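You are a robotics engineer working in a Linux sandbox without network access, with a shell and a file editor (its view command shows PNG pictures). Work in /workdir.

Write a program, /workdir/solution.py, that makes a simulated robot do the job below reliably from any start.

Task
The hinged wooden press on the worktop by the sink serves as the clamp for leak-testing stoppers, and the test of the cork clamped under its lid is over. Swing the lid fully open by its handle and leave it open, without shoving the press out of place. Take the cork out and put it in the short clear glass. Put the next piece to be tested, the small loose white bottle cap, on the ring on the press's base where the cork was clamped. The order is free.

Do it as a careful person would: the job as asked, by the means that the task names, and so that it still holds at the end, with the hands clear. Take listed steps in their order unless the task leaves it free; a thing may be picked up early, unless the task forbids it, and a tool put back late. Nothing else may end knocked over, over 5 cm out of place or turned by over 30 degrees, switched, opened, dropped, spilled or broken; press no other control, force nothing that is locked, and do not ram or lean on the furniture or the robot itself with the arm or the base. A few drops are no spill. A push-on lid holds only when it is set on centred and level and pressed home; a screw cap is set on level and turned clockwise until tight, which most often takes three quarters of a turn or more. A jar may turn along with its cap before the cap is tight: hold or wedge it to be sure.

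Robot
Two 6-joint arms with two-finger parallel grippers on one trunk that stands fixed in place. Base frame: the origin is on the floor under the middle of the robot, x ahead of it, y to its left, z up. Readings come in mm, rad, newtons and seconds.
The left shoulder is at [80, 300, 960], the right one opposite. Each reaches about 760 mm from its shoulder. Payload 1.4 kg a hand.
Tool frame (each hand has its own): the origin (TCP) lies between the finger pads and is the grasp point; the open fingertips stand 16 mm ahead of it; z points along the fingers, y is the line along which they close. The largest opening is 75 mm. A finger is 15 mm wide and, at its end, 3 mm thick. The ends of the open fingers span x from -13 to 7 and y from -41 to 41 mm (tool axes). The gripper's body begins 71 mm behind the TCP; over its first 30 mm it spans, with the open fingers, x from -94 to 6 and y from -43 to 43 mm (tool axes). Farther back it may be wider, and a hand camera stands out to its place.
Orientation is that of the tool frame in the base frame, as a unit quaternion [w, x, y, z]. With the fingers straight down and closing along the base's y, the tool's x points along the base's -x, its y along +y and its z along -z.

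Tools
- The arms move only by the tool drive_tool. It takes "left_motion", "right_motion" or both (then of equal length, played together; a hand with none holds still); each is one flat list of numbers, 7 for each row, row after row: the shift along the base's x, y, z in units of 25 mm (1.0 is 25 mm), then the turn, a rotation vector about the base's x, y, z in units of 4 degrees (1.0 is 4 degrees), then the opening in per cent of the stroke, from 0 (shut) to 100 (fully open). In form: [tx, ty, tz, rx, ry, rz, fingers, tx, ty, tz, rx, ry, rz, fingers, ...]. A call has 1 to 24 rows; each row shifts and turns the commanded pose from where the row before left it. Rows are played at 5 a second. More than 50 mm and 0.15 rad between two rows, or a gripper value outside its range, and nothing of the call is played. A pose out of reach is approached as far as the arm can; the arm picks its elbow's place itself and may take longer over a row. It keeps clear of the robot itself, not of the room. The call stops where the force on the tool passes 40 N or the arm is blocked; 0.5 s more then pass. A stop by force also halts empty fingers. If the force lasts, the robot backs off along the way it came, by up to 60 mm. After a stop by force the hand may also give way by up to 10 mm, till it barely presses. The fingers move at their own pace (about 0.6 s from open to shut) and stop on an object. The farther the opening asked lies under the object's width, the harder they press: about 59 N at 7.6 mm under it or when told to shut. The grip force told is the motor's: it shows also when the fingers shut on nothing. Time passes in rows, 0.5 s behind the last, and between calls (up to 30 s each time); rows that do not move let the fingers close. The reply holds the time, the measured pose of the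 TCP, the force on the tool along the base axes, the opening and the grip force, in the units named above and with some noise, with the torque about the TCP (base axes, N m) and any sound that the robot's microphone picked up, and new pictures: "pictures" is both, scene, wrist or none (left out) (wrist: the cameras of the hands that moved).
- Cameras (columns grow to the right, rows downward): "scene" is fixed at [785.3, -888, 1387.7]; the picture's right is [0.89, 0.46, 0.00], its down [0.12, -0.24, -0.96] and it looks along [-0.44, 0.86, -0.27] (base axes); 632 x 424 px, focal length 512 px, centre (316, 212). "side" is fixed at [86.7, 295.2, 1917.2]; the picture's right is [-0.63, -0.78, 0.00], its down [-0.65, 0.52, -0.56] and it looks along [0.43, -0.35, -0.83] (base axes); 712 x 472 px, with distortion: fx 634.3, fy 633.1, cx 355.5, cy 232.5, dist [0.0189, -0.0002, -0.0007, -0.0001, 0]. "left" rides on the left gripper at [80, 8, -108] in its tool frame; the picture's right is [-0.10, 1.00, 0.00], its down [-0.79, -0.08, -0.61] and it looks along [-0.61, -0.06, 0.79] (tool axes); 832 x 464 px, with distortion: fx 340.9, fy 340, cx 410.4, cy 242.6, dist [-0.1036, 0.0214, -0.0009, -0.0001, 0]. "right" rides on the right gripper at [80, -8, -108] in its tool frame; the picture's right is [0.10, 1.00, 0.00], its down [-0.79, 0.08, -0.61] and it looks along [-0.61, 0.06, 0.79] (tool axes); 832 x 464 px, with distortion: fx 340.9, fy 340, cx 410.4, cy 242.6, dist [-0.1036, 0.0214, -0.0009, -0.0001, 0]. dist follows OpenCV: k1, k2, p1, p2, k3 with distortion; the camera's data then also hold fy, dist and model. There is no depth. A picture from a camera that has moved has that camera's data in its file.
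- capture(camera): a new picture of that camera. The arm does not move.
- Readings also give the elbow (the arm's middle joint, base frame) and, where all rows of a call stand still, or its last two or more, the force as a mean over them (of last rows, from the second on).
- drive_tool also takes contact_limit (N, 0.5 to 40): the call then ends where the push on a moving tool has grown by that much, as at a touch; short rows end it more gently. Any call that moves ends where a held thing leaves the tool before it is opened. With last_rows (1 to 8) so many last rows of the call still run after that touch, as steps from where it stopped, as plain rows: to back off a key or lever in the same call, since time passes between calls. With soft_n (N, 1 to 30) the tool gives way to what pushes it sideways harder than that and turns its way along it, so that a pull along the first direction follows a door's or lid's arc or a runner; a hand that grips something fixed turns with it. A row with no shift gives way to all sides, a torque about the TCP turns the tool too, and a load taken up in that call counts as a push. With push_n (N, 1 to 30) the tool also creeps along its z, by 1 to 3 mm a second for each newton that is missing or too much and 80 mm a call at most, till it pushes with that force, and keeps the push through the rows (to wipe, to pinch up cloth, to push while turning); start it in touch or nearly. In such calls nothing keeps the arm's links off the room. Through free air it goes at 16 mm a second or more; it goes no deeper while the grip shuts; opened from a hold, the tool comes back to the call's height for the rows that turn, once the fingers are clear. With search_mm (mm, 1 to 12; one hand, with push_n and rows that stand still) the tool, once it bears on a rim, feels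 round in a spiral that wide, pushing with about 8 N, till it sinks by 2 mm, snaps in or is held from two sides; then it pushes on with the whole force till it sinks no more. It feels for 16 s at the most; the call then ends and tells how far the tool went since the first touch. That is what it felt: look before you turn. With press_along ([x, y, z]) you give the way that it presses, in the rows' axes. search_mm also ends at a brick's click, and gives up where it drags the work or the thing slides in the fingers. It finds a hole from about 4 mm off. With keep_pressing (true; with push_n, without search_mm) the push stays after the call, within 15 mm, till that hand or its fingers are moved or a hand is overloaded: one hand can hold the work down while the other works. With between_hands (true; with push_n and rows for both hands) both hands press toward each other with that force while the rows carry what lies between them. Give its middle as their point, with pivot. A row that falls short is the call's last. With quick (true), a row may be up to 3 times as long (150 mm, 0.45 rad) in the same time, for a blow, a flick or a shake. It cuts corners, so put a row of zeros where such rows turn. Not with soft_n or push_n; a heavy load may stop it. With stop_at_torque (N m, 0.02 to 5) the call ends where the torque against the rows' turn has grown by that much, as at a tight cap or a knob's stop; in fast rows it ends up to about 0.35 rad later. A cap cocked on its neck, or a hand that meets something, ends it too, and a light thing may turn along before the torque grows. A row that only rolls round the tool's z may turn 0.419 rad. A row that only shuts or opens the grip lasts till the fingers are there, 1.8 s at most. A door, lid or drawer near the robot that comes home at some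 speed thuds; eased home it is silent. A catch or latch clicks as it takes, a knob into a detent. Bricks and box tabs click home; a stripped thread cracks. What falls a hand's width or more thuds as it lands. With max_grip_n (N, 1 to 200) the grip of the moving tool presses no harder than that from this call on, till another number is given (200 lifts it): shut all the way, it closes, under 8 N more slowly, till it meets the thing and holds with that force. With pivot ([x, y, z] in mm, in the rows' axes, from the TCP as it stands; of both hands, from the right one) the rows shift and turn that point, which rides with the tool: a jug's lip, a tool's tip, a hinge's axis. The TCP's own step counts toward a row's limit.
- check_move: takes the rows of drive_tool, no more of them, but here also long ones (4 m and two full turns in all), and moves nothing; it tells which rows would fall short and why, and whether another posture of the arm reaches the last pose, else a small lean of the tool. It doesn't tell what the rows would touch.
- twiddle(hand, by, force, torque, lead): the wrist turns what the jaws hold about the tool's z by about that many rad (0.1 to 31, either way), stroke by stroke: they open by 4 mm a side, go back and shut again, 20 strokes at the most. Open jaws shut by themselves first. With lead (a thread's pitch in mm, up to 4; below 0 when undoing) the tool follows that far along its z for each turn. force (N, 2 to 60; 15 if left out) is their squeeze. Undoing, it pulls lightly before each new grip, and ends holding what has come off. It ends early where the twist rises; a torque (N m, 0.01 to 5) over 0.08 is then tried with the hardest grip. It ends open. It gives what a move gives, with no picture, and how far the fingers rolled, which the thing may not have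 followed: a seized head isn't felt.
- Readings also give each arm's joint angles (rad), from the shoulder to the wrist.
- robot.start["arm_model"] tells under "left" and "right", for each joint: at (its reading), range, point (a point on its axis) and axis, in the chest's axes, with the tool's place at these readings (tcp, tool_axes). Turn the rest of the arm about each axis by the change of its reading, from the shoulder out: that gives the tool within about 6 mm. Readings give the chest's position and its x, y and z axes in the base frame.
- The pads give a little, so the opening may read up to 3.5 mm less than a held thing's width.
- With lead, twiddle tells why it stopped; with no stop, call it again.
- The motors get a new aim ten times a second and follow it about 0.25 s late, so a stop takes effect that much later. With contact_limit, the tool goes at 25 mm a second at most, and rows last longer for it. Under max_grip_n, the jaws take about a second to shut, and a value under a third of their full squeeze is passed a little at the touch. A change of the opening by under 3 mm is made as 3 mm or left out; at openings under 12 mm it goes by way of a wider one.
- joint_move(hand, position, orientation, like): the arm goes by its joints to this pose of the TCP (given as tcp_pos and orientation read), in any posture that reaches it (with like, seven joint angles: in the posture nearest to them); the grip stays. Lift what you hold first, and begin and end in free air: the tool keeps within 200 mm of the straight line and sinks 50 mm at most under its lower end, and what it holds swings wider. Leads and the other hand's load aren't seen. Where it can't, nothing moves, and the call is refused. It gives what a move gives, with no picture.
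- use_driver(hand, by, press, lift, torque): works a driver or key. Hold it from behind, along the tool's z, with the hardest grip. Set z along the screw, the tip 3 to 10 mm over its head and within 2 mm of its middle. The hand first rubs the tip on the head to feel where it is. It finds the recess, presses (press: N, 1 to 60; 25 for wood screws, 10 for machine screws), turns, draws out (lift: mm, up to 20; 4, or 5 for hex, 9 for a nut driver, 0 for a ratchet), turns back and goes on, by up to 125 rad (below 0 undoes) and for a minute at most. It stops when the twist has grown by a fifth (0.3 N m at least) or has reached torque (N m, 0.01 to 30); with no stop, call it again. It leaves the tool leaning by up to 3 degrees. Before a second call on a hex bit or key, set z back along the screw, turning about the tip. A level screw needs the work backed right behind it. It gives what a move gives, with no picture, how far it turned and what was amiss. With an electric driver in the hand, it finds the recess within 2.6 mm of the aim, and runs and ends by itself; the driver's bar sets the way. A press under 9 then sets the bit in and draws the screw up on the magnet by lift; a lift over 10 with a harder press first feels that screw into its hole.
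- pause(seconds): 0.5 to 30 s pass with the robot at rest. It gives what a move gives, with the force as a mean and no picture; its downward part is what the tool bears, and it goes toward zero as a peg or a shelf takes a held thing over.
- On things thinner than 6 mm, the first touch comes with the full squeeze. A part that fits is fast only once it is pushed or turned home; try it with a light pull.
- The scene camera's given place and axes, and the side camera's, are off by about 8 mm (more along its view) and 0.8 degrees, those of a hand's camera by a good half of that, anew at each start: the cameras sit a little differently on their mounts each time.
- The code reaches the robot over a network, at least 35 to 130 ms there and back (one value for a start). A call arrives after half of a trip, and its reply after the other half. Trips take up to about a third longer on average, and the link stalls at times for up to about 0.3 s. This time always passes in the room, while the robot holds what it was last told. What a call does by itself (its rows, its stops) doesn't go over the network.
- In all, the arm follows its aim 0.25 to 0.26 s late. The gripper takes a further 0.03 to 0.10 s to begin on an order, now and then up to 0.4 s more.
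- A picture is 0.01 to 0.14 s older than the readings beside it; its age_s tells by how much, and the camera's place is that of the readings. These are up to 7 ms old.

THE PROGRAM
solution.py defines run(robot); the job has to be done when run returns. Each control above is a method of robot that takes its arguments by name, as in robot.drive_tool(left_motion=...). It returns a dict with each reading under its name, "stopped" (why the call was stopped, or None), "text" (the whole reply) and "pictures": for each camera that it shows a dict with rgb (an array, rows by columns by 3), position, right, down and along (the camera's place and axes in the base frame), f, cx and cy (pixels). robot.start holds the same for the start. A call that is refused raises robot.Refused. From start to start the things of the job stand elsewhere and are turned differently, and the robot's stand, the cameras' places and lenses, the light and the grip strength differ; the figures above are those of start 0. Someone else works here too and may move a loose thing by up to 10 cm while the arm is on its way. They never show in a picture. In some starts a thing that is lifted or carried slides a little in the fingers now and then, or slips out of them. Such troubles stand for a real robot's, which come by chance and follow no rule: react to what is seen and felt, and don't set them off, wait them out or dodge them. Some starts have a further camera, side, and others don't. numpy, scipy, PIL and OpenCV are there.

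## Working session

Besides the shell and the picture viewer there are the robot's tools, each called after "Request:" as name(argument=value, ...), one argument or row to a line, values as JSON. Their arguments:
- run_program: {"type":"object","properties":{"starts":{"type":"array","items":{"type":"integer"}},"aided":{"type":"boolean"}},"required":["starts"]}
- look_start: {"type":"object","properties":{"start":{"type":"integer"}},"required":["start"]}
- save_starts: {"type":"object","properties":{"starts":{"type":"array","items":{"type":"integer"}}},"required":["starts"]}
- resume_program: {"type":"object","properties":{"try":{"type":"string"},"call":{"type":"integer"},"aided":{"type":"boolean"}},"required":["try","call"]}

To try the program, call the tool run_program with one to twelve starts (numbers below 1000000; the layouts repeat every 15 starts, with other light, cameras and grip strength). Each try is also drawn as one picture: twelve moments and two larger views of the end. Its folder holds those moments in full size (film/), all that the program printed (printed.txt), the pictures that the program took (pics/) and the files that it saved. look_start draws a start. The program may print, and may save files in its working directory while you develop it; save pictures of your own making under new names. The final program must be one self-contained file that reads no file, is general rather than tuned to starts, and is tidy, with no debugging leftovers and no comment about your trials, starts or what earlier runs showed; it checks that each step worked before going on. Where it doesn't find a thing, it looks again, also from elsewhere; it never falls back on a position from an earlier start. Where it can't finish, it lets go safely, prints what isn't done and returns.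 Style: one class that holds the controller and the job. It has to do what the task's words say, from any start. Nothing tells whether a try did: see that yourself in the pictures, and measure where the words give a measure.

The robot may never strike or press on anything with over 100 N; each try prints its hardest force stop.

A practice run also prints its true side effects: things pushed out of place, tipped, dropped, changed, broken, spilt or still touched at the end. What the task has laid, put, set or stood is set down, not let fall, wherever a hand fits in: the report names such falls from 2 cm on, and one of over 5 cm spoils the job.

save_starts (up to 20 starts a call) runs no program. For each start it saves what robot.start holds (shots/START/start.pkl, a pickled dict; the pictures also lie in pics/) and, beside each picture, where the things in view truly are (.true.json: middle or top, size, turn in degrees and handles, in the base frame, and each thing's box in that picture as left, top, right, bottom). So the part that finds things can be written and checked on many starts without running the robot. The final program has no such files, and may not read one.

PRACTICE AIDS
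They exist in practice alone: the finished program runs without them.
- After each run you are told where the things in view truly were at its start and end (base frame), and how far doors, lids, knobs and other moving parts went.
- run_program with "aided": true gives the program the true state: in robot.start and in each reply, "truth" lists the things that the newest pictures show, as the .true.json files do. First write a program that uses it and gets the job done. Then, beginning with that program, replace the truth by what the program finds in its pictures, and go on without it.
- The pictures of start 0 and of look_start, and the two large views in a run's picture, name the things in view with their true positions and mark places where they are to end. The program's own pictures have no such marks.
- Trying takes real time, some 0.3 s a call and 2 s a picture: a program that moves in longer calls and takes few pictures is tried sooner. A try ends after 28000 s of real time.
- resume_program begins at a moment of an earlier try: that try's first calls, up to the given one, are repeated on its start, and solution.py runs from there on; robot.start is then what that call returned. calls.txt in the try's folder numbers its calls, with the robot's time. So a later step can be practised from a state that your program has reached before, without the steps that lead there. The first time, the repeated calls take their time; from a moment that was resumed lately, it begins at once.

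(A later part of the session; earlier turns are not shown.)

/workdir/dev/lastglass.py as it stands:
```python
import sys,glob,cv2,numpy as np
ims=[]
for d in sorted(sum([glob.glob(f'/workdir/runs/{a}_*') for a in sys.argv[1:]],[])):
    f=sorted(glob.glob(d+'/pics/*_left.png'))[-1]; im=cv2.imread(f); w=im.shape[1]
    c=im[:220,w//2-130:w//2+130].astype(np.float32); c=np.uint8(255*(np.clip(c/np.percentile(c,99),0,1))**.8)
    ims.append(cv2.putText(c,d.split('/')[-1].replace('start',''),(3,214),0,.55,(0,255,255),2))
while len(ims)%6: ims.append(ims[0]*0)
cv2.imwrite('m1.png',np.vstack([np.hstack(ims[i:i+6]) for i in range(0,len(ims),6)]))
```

Request:
run_program(
  starts=[5301,5302,5303,5304,5305,5306,5307,5308,5309,5310,5311,5312],
)

```text
start 5301: the program ran to its end; ended at 137 s after 88 calls; force stops 0; side effects: none; picture: runs/026_start5301/film.png
truly, at the start (base frame, mm): plantain press lid middle [591.0, 6.0, 994.0], turned to 14.5 degrees (shut 0.0, open 112.0); bottle cork middle [597.0, 10.0, 963.0], turned -90.0 degrees; rum glass middle [423.0, 195.0, 958.0], turned 72.0 degrees; lid middle [520.0, -250.0, 928.0], turned -90.0 degrees; ring on the plantain press top [597.0, 10.0, 948.0], turned 120.0 degrees; cutlery cupboard left drawer middle [519.0, 230.0, 765.0], slid to 0.0 (shut 0.0, open 420.0); plantain press middle [562.0, -11.0, 948.0], turned -60.0 degrees
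truly, at the end (base frame, mm): plantain press lid middle [720.0, 81.0, 1050.0], turned to 112.0 degrees (shut 0.0, open 112.0); rum glass middle [423.0, 195.0, 958.0], turned 72.0 degrees; lid middle [596.0, 11.0, 956.0], turned -66.0 degrees; ring on the plantain press top [597.0, 10.0, 948.0], turned 120.0 degrees; plantain press middle [562.0, -11.0, 948.0], turned -60.0 degrees; cutlery cupboard left drawer middle [519.0, 230.0, 765.0], slid to 0.0 (shut 0.0, open 420.0); cutlery cupboard right drawer middle [519.0, -214.0, 765.0], slid to 0.0 (shut 0.0, open 420.0)
truly, parts that move: plantain press lid turns from 0 (shut) to 112 (open) degrees: 14.5 at the start, 14.5 to 112 on the way, 112 at the end; cutlery cupboard left drawer slides from 0 (shut) to 420 (open) mm: 0 at the start, 0 to 0 on the way, 0 at the end; cutlery cupboard right drawer slides from 0 (shut) to 420 (open) mm: 0 at the start, 0 to 0 on the way, 0 at the end; spray bottle trigger turns from 0 (shut) to 20 (open) degrees: -0 at the start, -0 to -0 on the way, -0 at the end
Setback: the cork stands elsewhere
Done.

start 5302: the program ran to its end; ended at 127 s after 76 calls; force stops 0; side effects: none; picture: runs/026_start5302/film.png
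truly, at the start (base frame, mm): plantain press lid middle [591.0, 6.0, 994.0], turned to 14.5 degrees (shut 0.0, open 112.0); bottle cork middle [597.0, 10.0, 963.0], turned -90.0 degrees; rum glass middle [492.0, 214.0, 958.0], turned 38.0 degrees; lid middle [520.0, -250.0, 928.0], turned -90.0 degrees; ring on the plantain press top [597.0, 10.0, 948.0], turned 120.0 degrees; cutlery cupboard left drawer middle [519.0, 230.0, 765.0], slid to 0.0 (shut 0.0, open 420.0); plantain press middle [562.0, -11.0, 948.0], turned -60.0 degrees
truly, at the end (base frame, mm): plantain press lid middle [720.0, 81.0, 1050.0], turned to 112.0 degrees (shut 0.0, open 112.0); rum glass middle [494.0, 215.0, 958.0], turned 38.0 degrees; lid middle [598.0, 12.0, 956.0], turned -72.0 degrees; ring on the plantain press top [597.0, 10.0, 948.0], turned 120.0 degrees; plantain press middle [562.0, -11.0, 948.0], turned -60.0 degrees; cutlery cupboard left drawer middle [519.0, 230.0, 765.0], slid to 0.0 (shut 0.0, open 420.0); cutlery cupboard right drawer middle [519.0, -214.0, 765.0], slid to 0.0 (shut 0.0, open 420.0)
truly, parts that move: plantain press lid turns from 0 (shut) to 112 (open) degrees: 14.5 at the start, 14.5 to 112 on the way, 112 at the end; cutlery cupboard left drawer slides from 0 (shut) to 420 (open) mm: 0 at the start, 0 to 0 on the way, 0 at the end; cutlery cupboard right drawer slides from 0 (shut) to 420 (open) mm: 0 at the start, 0 to 0 on the way, 0 at the end; spray bottle trigger turns from 0 (shut) to 20 (open) degrees: -0 at the start, -0 to -0 on the way, -0 at the end
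Done.

start 5303: the program ran to its end; ended at 122 s after 75 calls; force stops 0; side effects: none; picture: runs/026_start5303/film.png
truly, at the start (base frame, mm): plantain press lid middle [591.0, 6.0, 994.0], turned to 14.5 degrees (shut 0.0, open 112.0); bottle cork middle [597.0, 10.0, 963.0], turned -90.0 degrees; rum glass middle [441.0, 268.0, 958.0], turned -97.0 degrees; lid middle [520.0, -250.0, 928.0], turned -90.0 degrees; ring on the plantain press top [597.0, 10.0, 948.0], turned 120.0 degrees; cutlery cupboard left drawer middle [519.0, 230.0, 765.0], slid to 0.0 (shut 0.0, open 420.0); plantain press middle [562.0, -11.0, 948.0], turned -60.0 degrees
truly, at the end (base frame, mm): plantain press lid middle [720.0, 81.0, 1050.0], turned to 112.0 degrees (shut 0.0, open 112.0); rum glass middle [442.0, 268.0, 958.0], turned -97.0 degrees; lid middle [597.0, 11.0, 956.0], turned -66.0 degrees; ring on the plantain press top [597.0, 10.0, 948.0], turned 120.0 degrees; plantain press middle [562.0, -10.0, 948.0], turned -60.0 degrees; cutlery cupboard left drawer middle [519.0, 230.0, 765.0], slid to 0.0 (shut 0.0, open 420.0)
truly, parts that move: plantain press lid turns from 0 (shut) to 112 (open) degrees: 14.5 at the start, 14.5 to 112 on the way, 112 at the end; cutlery cupboard left drawer slides from 0 (shut) to 420 (open) mm: 0 at the start, 0 to 0 on the way, 0 at the end; cutlery cupboard right drawer slides from 0 (shut) to 420 (open) mm: 0 at the start, 0 to 0 on the way, 0 at the end; spray bottle trigger turns from 0 (shut) to 20 (open) degrees: -0 at the start, -0 to -0 on the way, -0 at the end
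Done.

start 5304: the program ran to its end; ended at 120 s after 74 calls; force stops 0; side effects: none; picture: runs/026_start5304/film.png
truly, at the start (base frame, mm): plantain press lid middle [591.0, 6.0, 994.0], turned to 14.5 degrees (shut 0.0, open 112.0); bottle cork middle [597.0, 10.0, 963.0], turned -90.0 degrees; rum glass middle [364.0, 222.0, 958.0], turned 20.0 degrees; lid middle [520.0, -250.0, 928.0], turned -90.0 degrees; ring on the plantain press top [597.0, 10.0, 948.0], turned 120.0 degrees; cutlery cupboard left drawer middle [519.0, 230.0, 765.0], slid to 0.0 (shut 0.0, open 420.0); plantain press middle [562.0, -11.0, 948.0], turned -60.0 degrees
truly, at the end (base frame, mm): plantain press lid middle [720.0, 81.0, 1050.0], turned to 112.0 degrees (shut 0.0, open 112.0); rum glass middle [365.0, 222.0, 958.0], turned 21.0 degrees; lid middle [598.0, 10.0, 956.0], turned -68.0 degrees; ring on the plantain press top [597.0, 10.0, 948.0], turned 120.0 degrees; plantain press middle [562.0, -11.0, 948.0], turned -60.0 degrees; cutlery cupboard left drawer middle [519.0, 230.0, 765.0], slid to 0.0 (shut 0.0, open 420.0); cutlery cupboard right drawer middle [519.0, -214.0, 765.0], slid to 0.0 (shut 0.0, open 420.0)
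truly, parts that move: plantain press lid turns from 0 (shut) to 112 (open) degrees: 14.5 at the start, 14.5 to 112 on the way, 112 at the end; cutlery cupboard left drawer slides from 0 (shut) to 420 (open) mm: 0 at the start, 0 to 0 on the way, 0 at the end; cutlery cupboard right drawer slides from 0 (shut) to 420 (open) mm: 0 at the start, 0 to 0 on the way, 0 at the end; spray bottle trigger turns from 0 (shut) to 20 (open) degrees: -0 at the start, -0 to -0 on the way, -0 at the end
Done.

start 5305: the program ran to its end; ended at 117 s after 72 calls; force stops 0; side effects: none; picture: runs/026_start5305/film.png
truly, at the start (base frame, mm): plantain press lid middle [591.0, 6.0, 994.0], turned to 14.5 degrees (shut 0.0, open 112.0); bottle cork middle [597.0, 10.0, 963.0], turned -90.0 degrees; rum glass middle [524.0, 213.0, 958.0], turned -177.0 degrees; lid middle [520.0, -250.0, 928.0], turned -90.0 degrees; ring on the plantain press top [597.0, 10.0, 948.0], turned 120.0 degrees; cutlery cupboard left drawer middle [519.0, 230.0, 765.0], slid to 0.0 (shut 0.0, open 420.0); plantain press middle [562.0, -11.0, 948.0], turned -60.0 degrees
truly, at the end (base frame, mm): plantain press lid middle [720.0, 81.0, 1050.0], turned to 112.0 degrees (shut 0.0, open 112.0); bottle cork middle [521.0, 212.0, 944.0], turned -70.0 degrees; rum glass middle [524.0, 213.0, 958.0], turned -177.0 degrees; lid middle [598.0, 10.0, 956.0], turned -66.0 degrees; ring on the plantain press top [597.0, 10.0, 948.0], turned 120.0 degrees; plantain press middle [562.0, -10.0, 948.0], turned -60.0 degrees; cutlery cupboard right drawer middle [519.0, -214.0, 765.0], slid to 0.0 (shut 0.0, open 420.0); cutlery cupboard left drawer middle [519.0, 230.0,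 765.0], slid to 0.0 (shut 0.0, open 420.0)
truly, parts that move: plantain press lid turns from 0 (shut) to 112 (open) degrees: 14.5 at the start, 14.5 to 112 on the way, 112 at the end; cutlery cupboard left drawer slides from 0 (shut) to 420 (open) mm: 0 at the start, 0 to 0 on the way, 0 at the end; cutlery cupboard right drawer slides from 0 (shut) to 420 (open) mm: 0 at the start, 0 to 0 on the way, 0 at the end; spray bottle trigger turns from 0 (shut) to 20 (open) degrees: -0 at the start, -0 to -0 on the way, -0 at the end
Done.

start 5306: the program ran to its end; ended at 122 s after 79 calls; force stops 0; side effects: none; picture: runs/026_start5306/film.png
truly, at the start (base frame, mm): plantain press lid middle [591.0, 6.0, 994.0], turned to 14.5 degrees (shut 0.0, open 112.0); bottle cork middle [597.0, 10.0, 963.0], turned -90.0 degrees; rum glass middle [441.0, 224.0, 958.0], turned 109.0 degrees; lid middle [520.0, -250.0, 928.0], turned -90.0 degrees; ring on the plantain press top [597.0, 10.0, 948.0], turned 120.0 degrees; cutlery cupboard left drawer middle [519.0, 230.0, 765.0], slid to 0.0 (shut 0.0, open 420.0); plantain press middle [562.0, -11.0, 948.0], turned -60.0 degrees
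truly, at the end (base frame, mm): plantain press lid middle [720.0, 81.0, 1050.0], turned to 112.0 degrees (shut 0.0, open 112.0); rum glass middle [442.0, 224.0, 958.0], turned 109.0 degrees; lid middle [596.0, 12.0, 956.0], turned -65.0 degrees; ring on the plantain press top [597.0, 10.0, 948.0], turned 120.0 degrees; plantain press middle [562.0, -10.0, 948.0], turned -60.0 degrees; cutlery cupboard left drawer middle [519.0, 230.0, 765.0], slid to 0.0 (shut 0.0, open 420.0); cutlery cupboard right drawer middle [519.0, -214.0, 765.0], slid to 0.0 (shut 0.0, open 420.0)
truly, parts that move: plantain press lid turns from 0 (shut) to 112 (open) degrees: 14.5 at the start, 14.5 to 112 on the way, 112 at the end; cutlery cupboard left drawer slides from 0 (shut) to 420 (open) mm: 0 at the start, 0 to 0 on the way, 0 at the end; cutlery cupboard right drawer slides from 0 (shut) to 420 (open) mm: 0 at the start, 0 to 0 on the way, 0 at the end; spray bottle trigger turns from 0 (shut) to 20 (open) degrees: -0 at the start, -0 to -0 on the way, -0 at the end
Done.

start 5307: the program ran to its end; ended at 123 s after 74 calls; force stops 0; side effects: none; picture: runs/026_start5307/film.png
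truly, at the start (base frame, mm): plantain press lid middle [591.0, 56.0, 994.0], turned to 14.5 degrees (shut 0.0, open 112.0); bottle cork middle [597.0, 60.0, 963.0], turned -90.0 degrees; rum glass middle [387.0, 273.0, 958.0], turned 32.0 degrees; lid middle [520.0, -200.0, 928.0], turned -90.0 degrees; ring on the plantain press top [597.0, 60.0, 948.0], turned 120.0 degrees; cutlery cupboard left drawer middle [519.0, 280.0, 765.0], slid to 0.0 (shut 0.0, open 420.0); plantain press middle [562.0, 39.0, 948.0], turned -60.0 degrees
truly, at the end (base frame, mm): plantain press lid middle [720.0, 131.0, 1050.0], turned to 112.0 degrees (shut 0.0, open 112.0); rum glass middle [387.0, 273.0, 958.0], turned 32.0 degrees; lid middle [598.0, 60.0, 956.0], turned -69.0 degrees; ring on the plantain press top [597.0, 60.0, 948.0], turned 120.0 degrees; plantain press middle [562.0, 39.0, 948.0], turned -60.0 degrees; cutlery cupboard left drawer middle [519.0, 280.0, 765.0], slid to 0.0 (shut 0.0, open 420.0); cutlery cupboard right drawer middle [519.0, -164.0, 765.0], slid to 0.0 (shut 0.0, open 420.0)
truly, parts that move: plantain press lid turns from 0 (shut) to 112 (open) degrees: 14.5 at the start, 14.5 to 112 on the way, 112 at the end; cutlery cupboard left drawer slides from 0 (shut) to 420 (open) mm: 0 at the start, 0 to 0 on the way, 0 at the end; cutlery cupboard right drawer slides from 0 (shut) to 420 (open) mm: 0 at the start, 0 to 0 on the way, 0 at the end; spray bottle trigger turns from 0 (shut) to 20 (open) degrees: -0 at the start, -0 to -0 on the way, -0 at the end
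Done.

start 5308: the program ran to its end; ended at 119 s after 74 calls; force stops 0; side effects: none; picture: runs/026_start5308/film.png
truly, at the start (base frame, mm): plantain press lid middle [591.0, 6.0, 994.0], turned to 14.5 degrees (shut 0.0, open 112.0); bottle cork middle [597.0, 10.0, 963.0], turned -90.0 degrees; rum glass middle [386.0, 262.0, 958.0], turned 63.0 degrees; lid middle [520.0, -250.0, 928.0], turned -90.0 degrees; ring on the plantain press top [597.0, 10.0, 948.0], turned 120.0 degrees; cutlery cupboard left drawer middle [519.0, 230.0, 765.0], slid to 0.0 (shut 0.0, open 420.0); plantain press middle [562.0, -11.0, 948.0], turned -60.0 degrees
truly, at the end (base frame, mm): plantain press lid middle [720.0, 81.0, 1050.0], turned to 112.0 degrees (shut 0.0, open 112.0); rum glass middle [386.0, 262.0, 958.0], turned 63.0 degrees; lid middle [597.0, 9.0, 956.0], turned -66.0 degrees; ring on the plantain press top [597.0, 10.0, 948.0], turned 120.0 degrees; plantain press middle [562.0, -10.0, 948.0], turned -60.0 degrees; cutlery cupboard left drawer middle [519.0, 230.0, 765.0], slid to 0.0 (shut 0.0, open 420.0); cutlery cupboard right drawer middle [519.0, -214.0, 765.0], slid to 0.0 (shut 0.0, open 420.0)
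truly, parts that move: plantain press lid turns from 0 (shut) to 112 (open) degrees: 14.5 at the start, 14.5 to 112 on the way, 112 at the end; cutlery cupboard left drawer slides from 0 (shut) to 420 (open) mm: 0 at the start, 0 to 0 on the way, 0 at the end; cutlery cupboard right drawer slides from 0 (shut) to 420 (open) mm: 0 at the start, 0 to 0 on the way, 0 at the end; spray bottle trigger turns from 0 (shut) to 20 (open) degrees: -0 at the start, -0 to -0 on the way, -0 at the end
Done.

start 5309: the program ran to its end; ended at 122 s after 75 calls; force stops 0; side effects: none; picture: runs/026_start5309/film.png
truly, at the start (base frame, mm): plantain press lid middle [591.0, 6.0, 994.0], turned to 14.5 degrees (shut 0.0, open 112.0); bottle cork middle [597.0, 10.0, 963.0], turned -90.0 degrees; rum glass middle [561.0, 257.0, 958.0], turned 0.0 degrees; lid middle [520.0, -250.0, 928.0], turned -90.0 degrees; ring on the plantain press top [597.0, 10.0, 948.0], turned 120.0 degrees; cutlery cupboard left drawer middle [519.0, 230.0, 765.0], slid to 0.0 (shut 0.0, open 420.0); plantain press middle [562.0, -11.0, 948.0], turned -60.0 degrees
truly, at the end (base frame, mm): plantain press lid middle [720.0, 81.0, 1050.0], turned to 112.0 degrees (shut 0.0, open 112.0); bottle cork middle [568.0, 258.0, 944.0], turned -67.0 degrees; rum glass middle [561.0, 257.0, 958.0], turned 0.0 degrees; lid middle [596.0, 11.0, 956.0], turned -69.0 degrees; ring on the plantain press top [597.0, 10.0, 948.0], turned 120.0 degrees; plantain press middle [562.0, -10.0, 948.0], turned -60.0 degrees; cutlery cupboard left drawer middle [519.0, 230.0, 765.0], slid to 0.0 (shut 0.0, open 420.0)
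truly, parts that move: plantain press lid turns from 0 (shut) to 112 (open) degrees: 14.5 at the start, 14.5 to 112 on the way, 112 at the end; cutlery cupboard left drawer slides from 0 (shut) to 420 (open) mm: 0 at the start, 0 to 0 on the way, 0 at the end; cutlery cupboard right drawer slides from 0 (shut) to 420 (open) mm: 0 at the start, 0 to 0 on the way, 0 at the end; spray bottle trigger turns from 0 (shut) to 20 (open) degrees: -0 at the start, -0 to -0 on the way, -0 at the end
Done.

start 5310: the program ran to its end; ended at 115 s after 72 calls; force stops 0; side effects: none; picture: runs/026_start5310/film.png
truly, at the start (base frame, mm): plantain press lid middle [591.0, 6.0, 994.0], turned to 14.5 degrees (shut 0.0, open 112.0); bottle cork middle [597.0, 10.0, 963.0], turned -90.0 degrees; rum glass middle [385.0, 236.0, 958.0], turned -137.0 degrees; lid middle [520.0, -250.0, 928.0], turned -90.0 degrees; ring on the plantain press top [597.0, 10.0, 948.0], turned 120.0 degrees; cutlery cupboard left drawer middle [519.0, 230.0, 765.0], slid to 0.0 (shut 0.0, open 420.0); plantain press middle [562.0, -11.0, 948.0], turned -60.0 degrees
truly, at the end (base frame, mm): plantain press lid middle [720.0, 81.0, 1050.0], turned to 112.0 degrees (shut 0.0, open 112.0); rum glass middle [385.0, 236.0, 958.0], turned -137.0 degrees; lid middle [597.0, 11.0, 956.0], turned -65.0 degrees; ring on the plantain press top [597.0, 10.0, 948.0], turned 120.0 degrees; plantain press middle [562.0, -10.0, 948.0], turned -60.0 degrees; cutlery cupboard left drawer middle [519.0, 230.0, 765.0], slid to 0.0 (shut 0.0, open 420.0); cutlery cupboard right drawer middle [519.0, -214.0, 765.0], slid to 0.0 (shut 0.0, open 420.0)
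truly, parts that move: plantain press lid turns from 0 (shut) to 112 (open) degrees: 14.5 at the start, 14.5 to 112 on the way, 112 at the end; cutlery cupboard left drawer slides from 0 (shut) to 420 (open) mm: 0 at the start, 0 to 0 on the way, 0 at the end; cutlery cupboard right drawer slides from 0 (shut) to 420 (open) mm: 0 at the start, 0 to 0 on the way, 0 at the end; spray bottle trigger turns from 0 (shut) to 20 (open) degrees: -0 at the start, -0 to -0 on the way, -0 at the end
Done.

start 5311: the program ran to its end; ended at 112 s after 72 calls; force stops 0; side effects: none; picture: runs/026_start5311/film.png
truly, at the start (base frame, mm): plantain press lid middle [591.0, 6.0, 994.0], turned to 14.5 degrees (shut 0.0, open 112.0); bottle cork middle [597.0, 10.0, 963.0], turned -90.0 degrees; rum glass middle [495.0, 265.0, 958.0], turned -39.0 degrees; lid middle [520.0, -250.0, 928.0], turned -90.0 degrees; ring on the plantain press top [597.0, 10.0, 948.0], turned 120.0 degrees; cutlery cupboard left drawer middle [519.0, 230.0, 765.0], slid to 0.0 (shut 0.0, open 420.0); plantain press middle [562.0, -11.0, 948.0], turned -60.0 degrees
truly, at the end (base frame, mm): plantain press lid middle [720.0, 81.0, 1050.0], turned to 112.0 degrees (shut 0.0, open 112.0); rum glass middle [496.0, 266.0, 958.0], turned -39.0 degrees; lid middle [597.0, 13.0, 956.0], turned -68.0 degrees; ring on the plantain press top [597.0, 10.0, 948.0], turned 120.0 degrees; plantain press middle [562.0, -10.0, 948.0], turned -60.0 degrees; cutlery cupboard left drawer middle [519.0, 230.0, 765.0], slid to 0.0 (shut 0.0, open 420.0); cutlery cupboard right drawer middle [519.0, -214.0, 765.0], slid to 0.0 (shut 0.0, open 420.0)
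truly, parts that move: plantain press lid turns from 0 (shut) to 112 (open) degrees: 14.5 at the start, 14.5 to 112 on the way, 112 at the end; cutlery cupboard left drawer slides from 0 (shut) to 420 (open) mm: 0 at the start, 0 to 0 on the way, 0 at the end; cutlery cupboard right drawer slides from 0 (shut) to 420 (open) mm: 0 at the start, 0 to 0 on the way, 0 at the end; spray bottle trigger turns from 0 (shut) to 20 (open) degrees: -0 at the start, -0 to -0 on the way, -0 at the end
Done.

start 5312: the program ran to its end; ended at 136 s after 81 calls; force stops 0; side effects: none; picture: runs/026_start5312/film.png
truly, at the start (base frame, mm): plantain press lid middle [591.0, 6.0, 994.0], turned to 14.5 degrees (shut 0.0, open 112.0); bottle cork middle [597.0, 10.0, 963.0], turned -90.0 degrees; rum glass middle [531.0, 257.0, 958.0], turned -16.0 degrees; lid middle [520.0, -250.0, 928.0], turned -90.0 degrees; ring on the plantain press top [597.0, 10.0, 948.0], turned 120.0 degrees; cutlery cupboard left drawer middle [519.0, 230.0, 765.0], slid to 0.0 (shut 0.0, open 420.0); plantain press middle [562.0, -11.0, 948.0], turned -60.0 degrees
truly, at the end (base frame, mm): plantain press lid middle [720.0, 81.0, 1050.0], turned to 112.0 degrees (shut 0.0, open 112.0); bottle cork middle [535.0, 258.0, 944.0], turned -51.0 degrees; rum glass middle [531.0, 257.0, 958.0], turned -17.0 degrees; lid middle [596.0, 9.0, 956.0], turned -71.0 degrees; ring on the plantain press top [597.0, 10.0, 948.0], turned 120.0 degrees; plantain press middle [562.0, -10.0, 948.0], turned -60.0 degrees; cutlery cupboard left drawer middle [519.0, 230.0, 765.0], slid to 0.0 (shut 0.0, open 420.0); cutlery cupboard right drawer middle [519.0, -214.0, 765.0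], slid to 0.0 (shut 0.0, open 420.0)
truly, parts that move: plantain press lid turns from 0 (shut) to 112 (open) degrees: 14.5 at the start, 14.5 to 112 on the way, 112 at the end; cutlery cupboard left drawer slides from 0 (shut) to 420 (open) mm: 0 at the start, 0 to 0 on the way, 0 at the end; cutlery cupboard right drawer slides from 0 (shut) to 420 (open) mm: 0 at the start, 0 to 0 on the way, 0 at the end; spray bottle trigger turns from 0 (shut) to 20 (open) degrees: -0 at the start, -0 to -0 on the way, -0 at the end
Setback: the cork stands elsewhere
Done.
```

```bash
cd /workdir/dev; python3 lastglass.py 025 026
```

```text
(no output)
```

View /workdir/dev/m1.png

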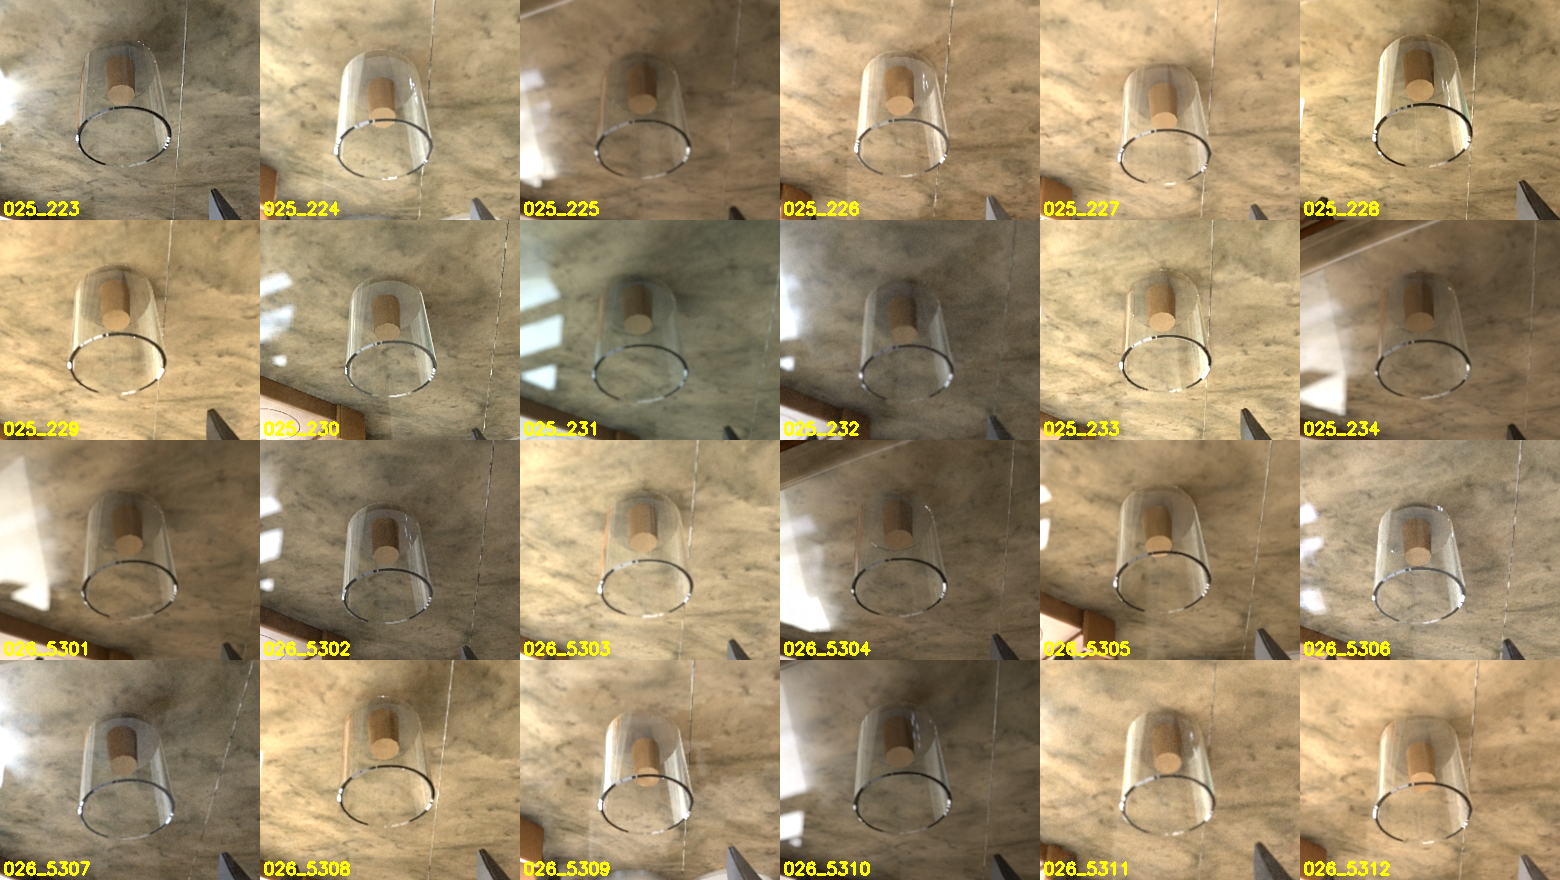

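```bash
cd /workdir; md5sum solution.py runs/025_start223/solution.py runs/026_start5312/solution.py; grep -nE "open\(|pickle|truth|imwrite|^class |^def run" solution.py; python3 -c "
import cv2; im=cv2.imread('runs/026_start5312/film.png'); cv2.imwrite('dev/m2.png',im)"
```

```text
488dcc147fc495afe6e0be7c51e02de0  solution.py
488dcc147fc495afe6e0be7c51e02de0  runs/025_start223/solution.py
488dcc147fc495afe6e0be7c51e02de0  runs/026_start5312/solution.py
651:class Setback(Exception):
655:class Job:
1312:def run(robot):
```

View /workdir/dev/m2.png

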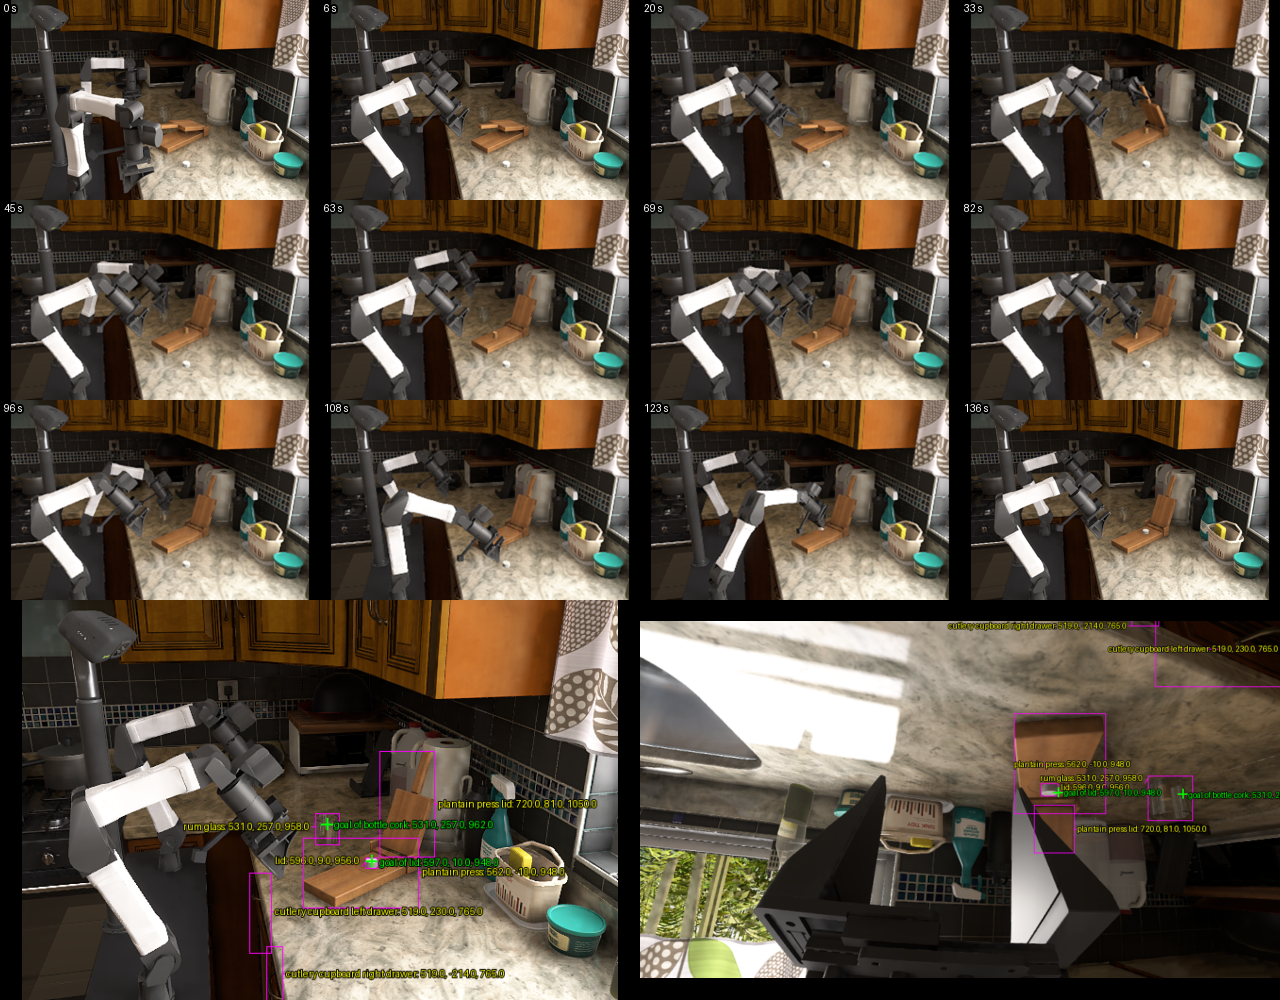

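```bash
cd /workdir; python3 -c "
import cv2,numpy as np
a=[cv2.imread(f)[:220,280:560] for f in ('runs/022_start203/pics/064_left.png','runs/022_start204/pics/066_left.png')]
cv2.imwrite('dev/m2.png',np.hstack(a))"
```

```text
(no output)
```

View /workdir/dev/m2.png

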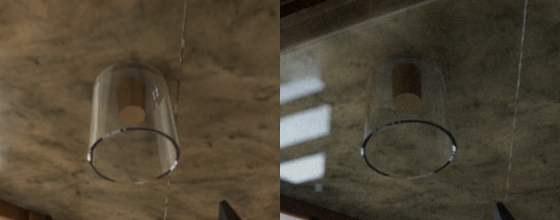

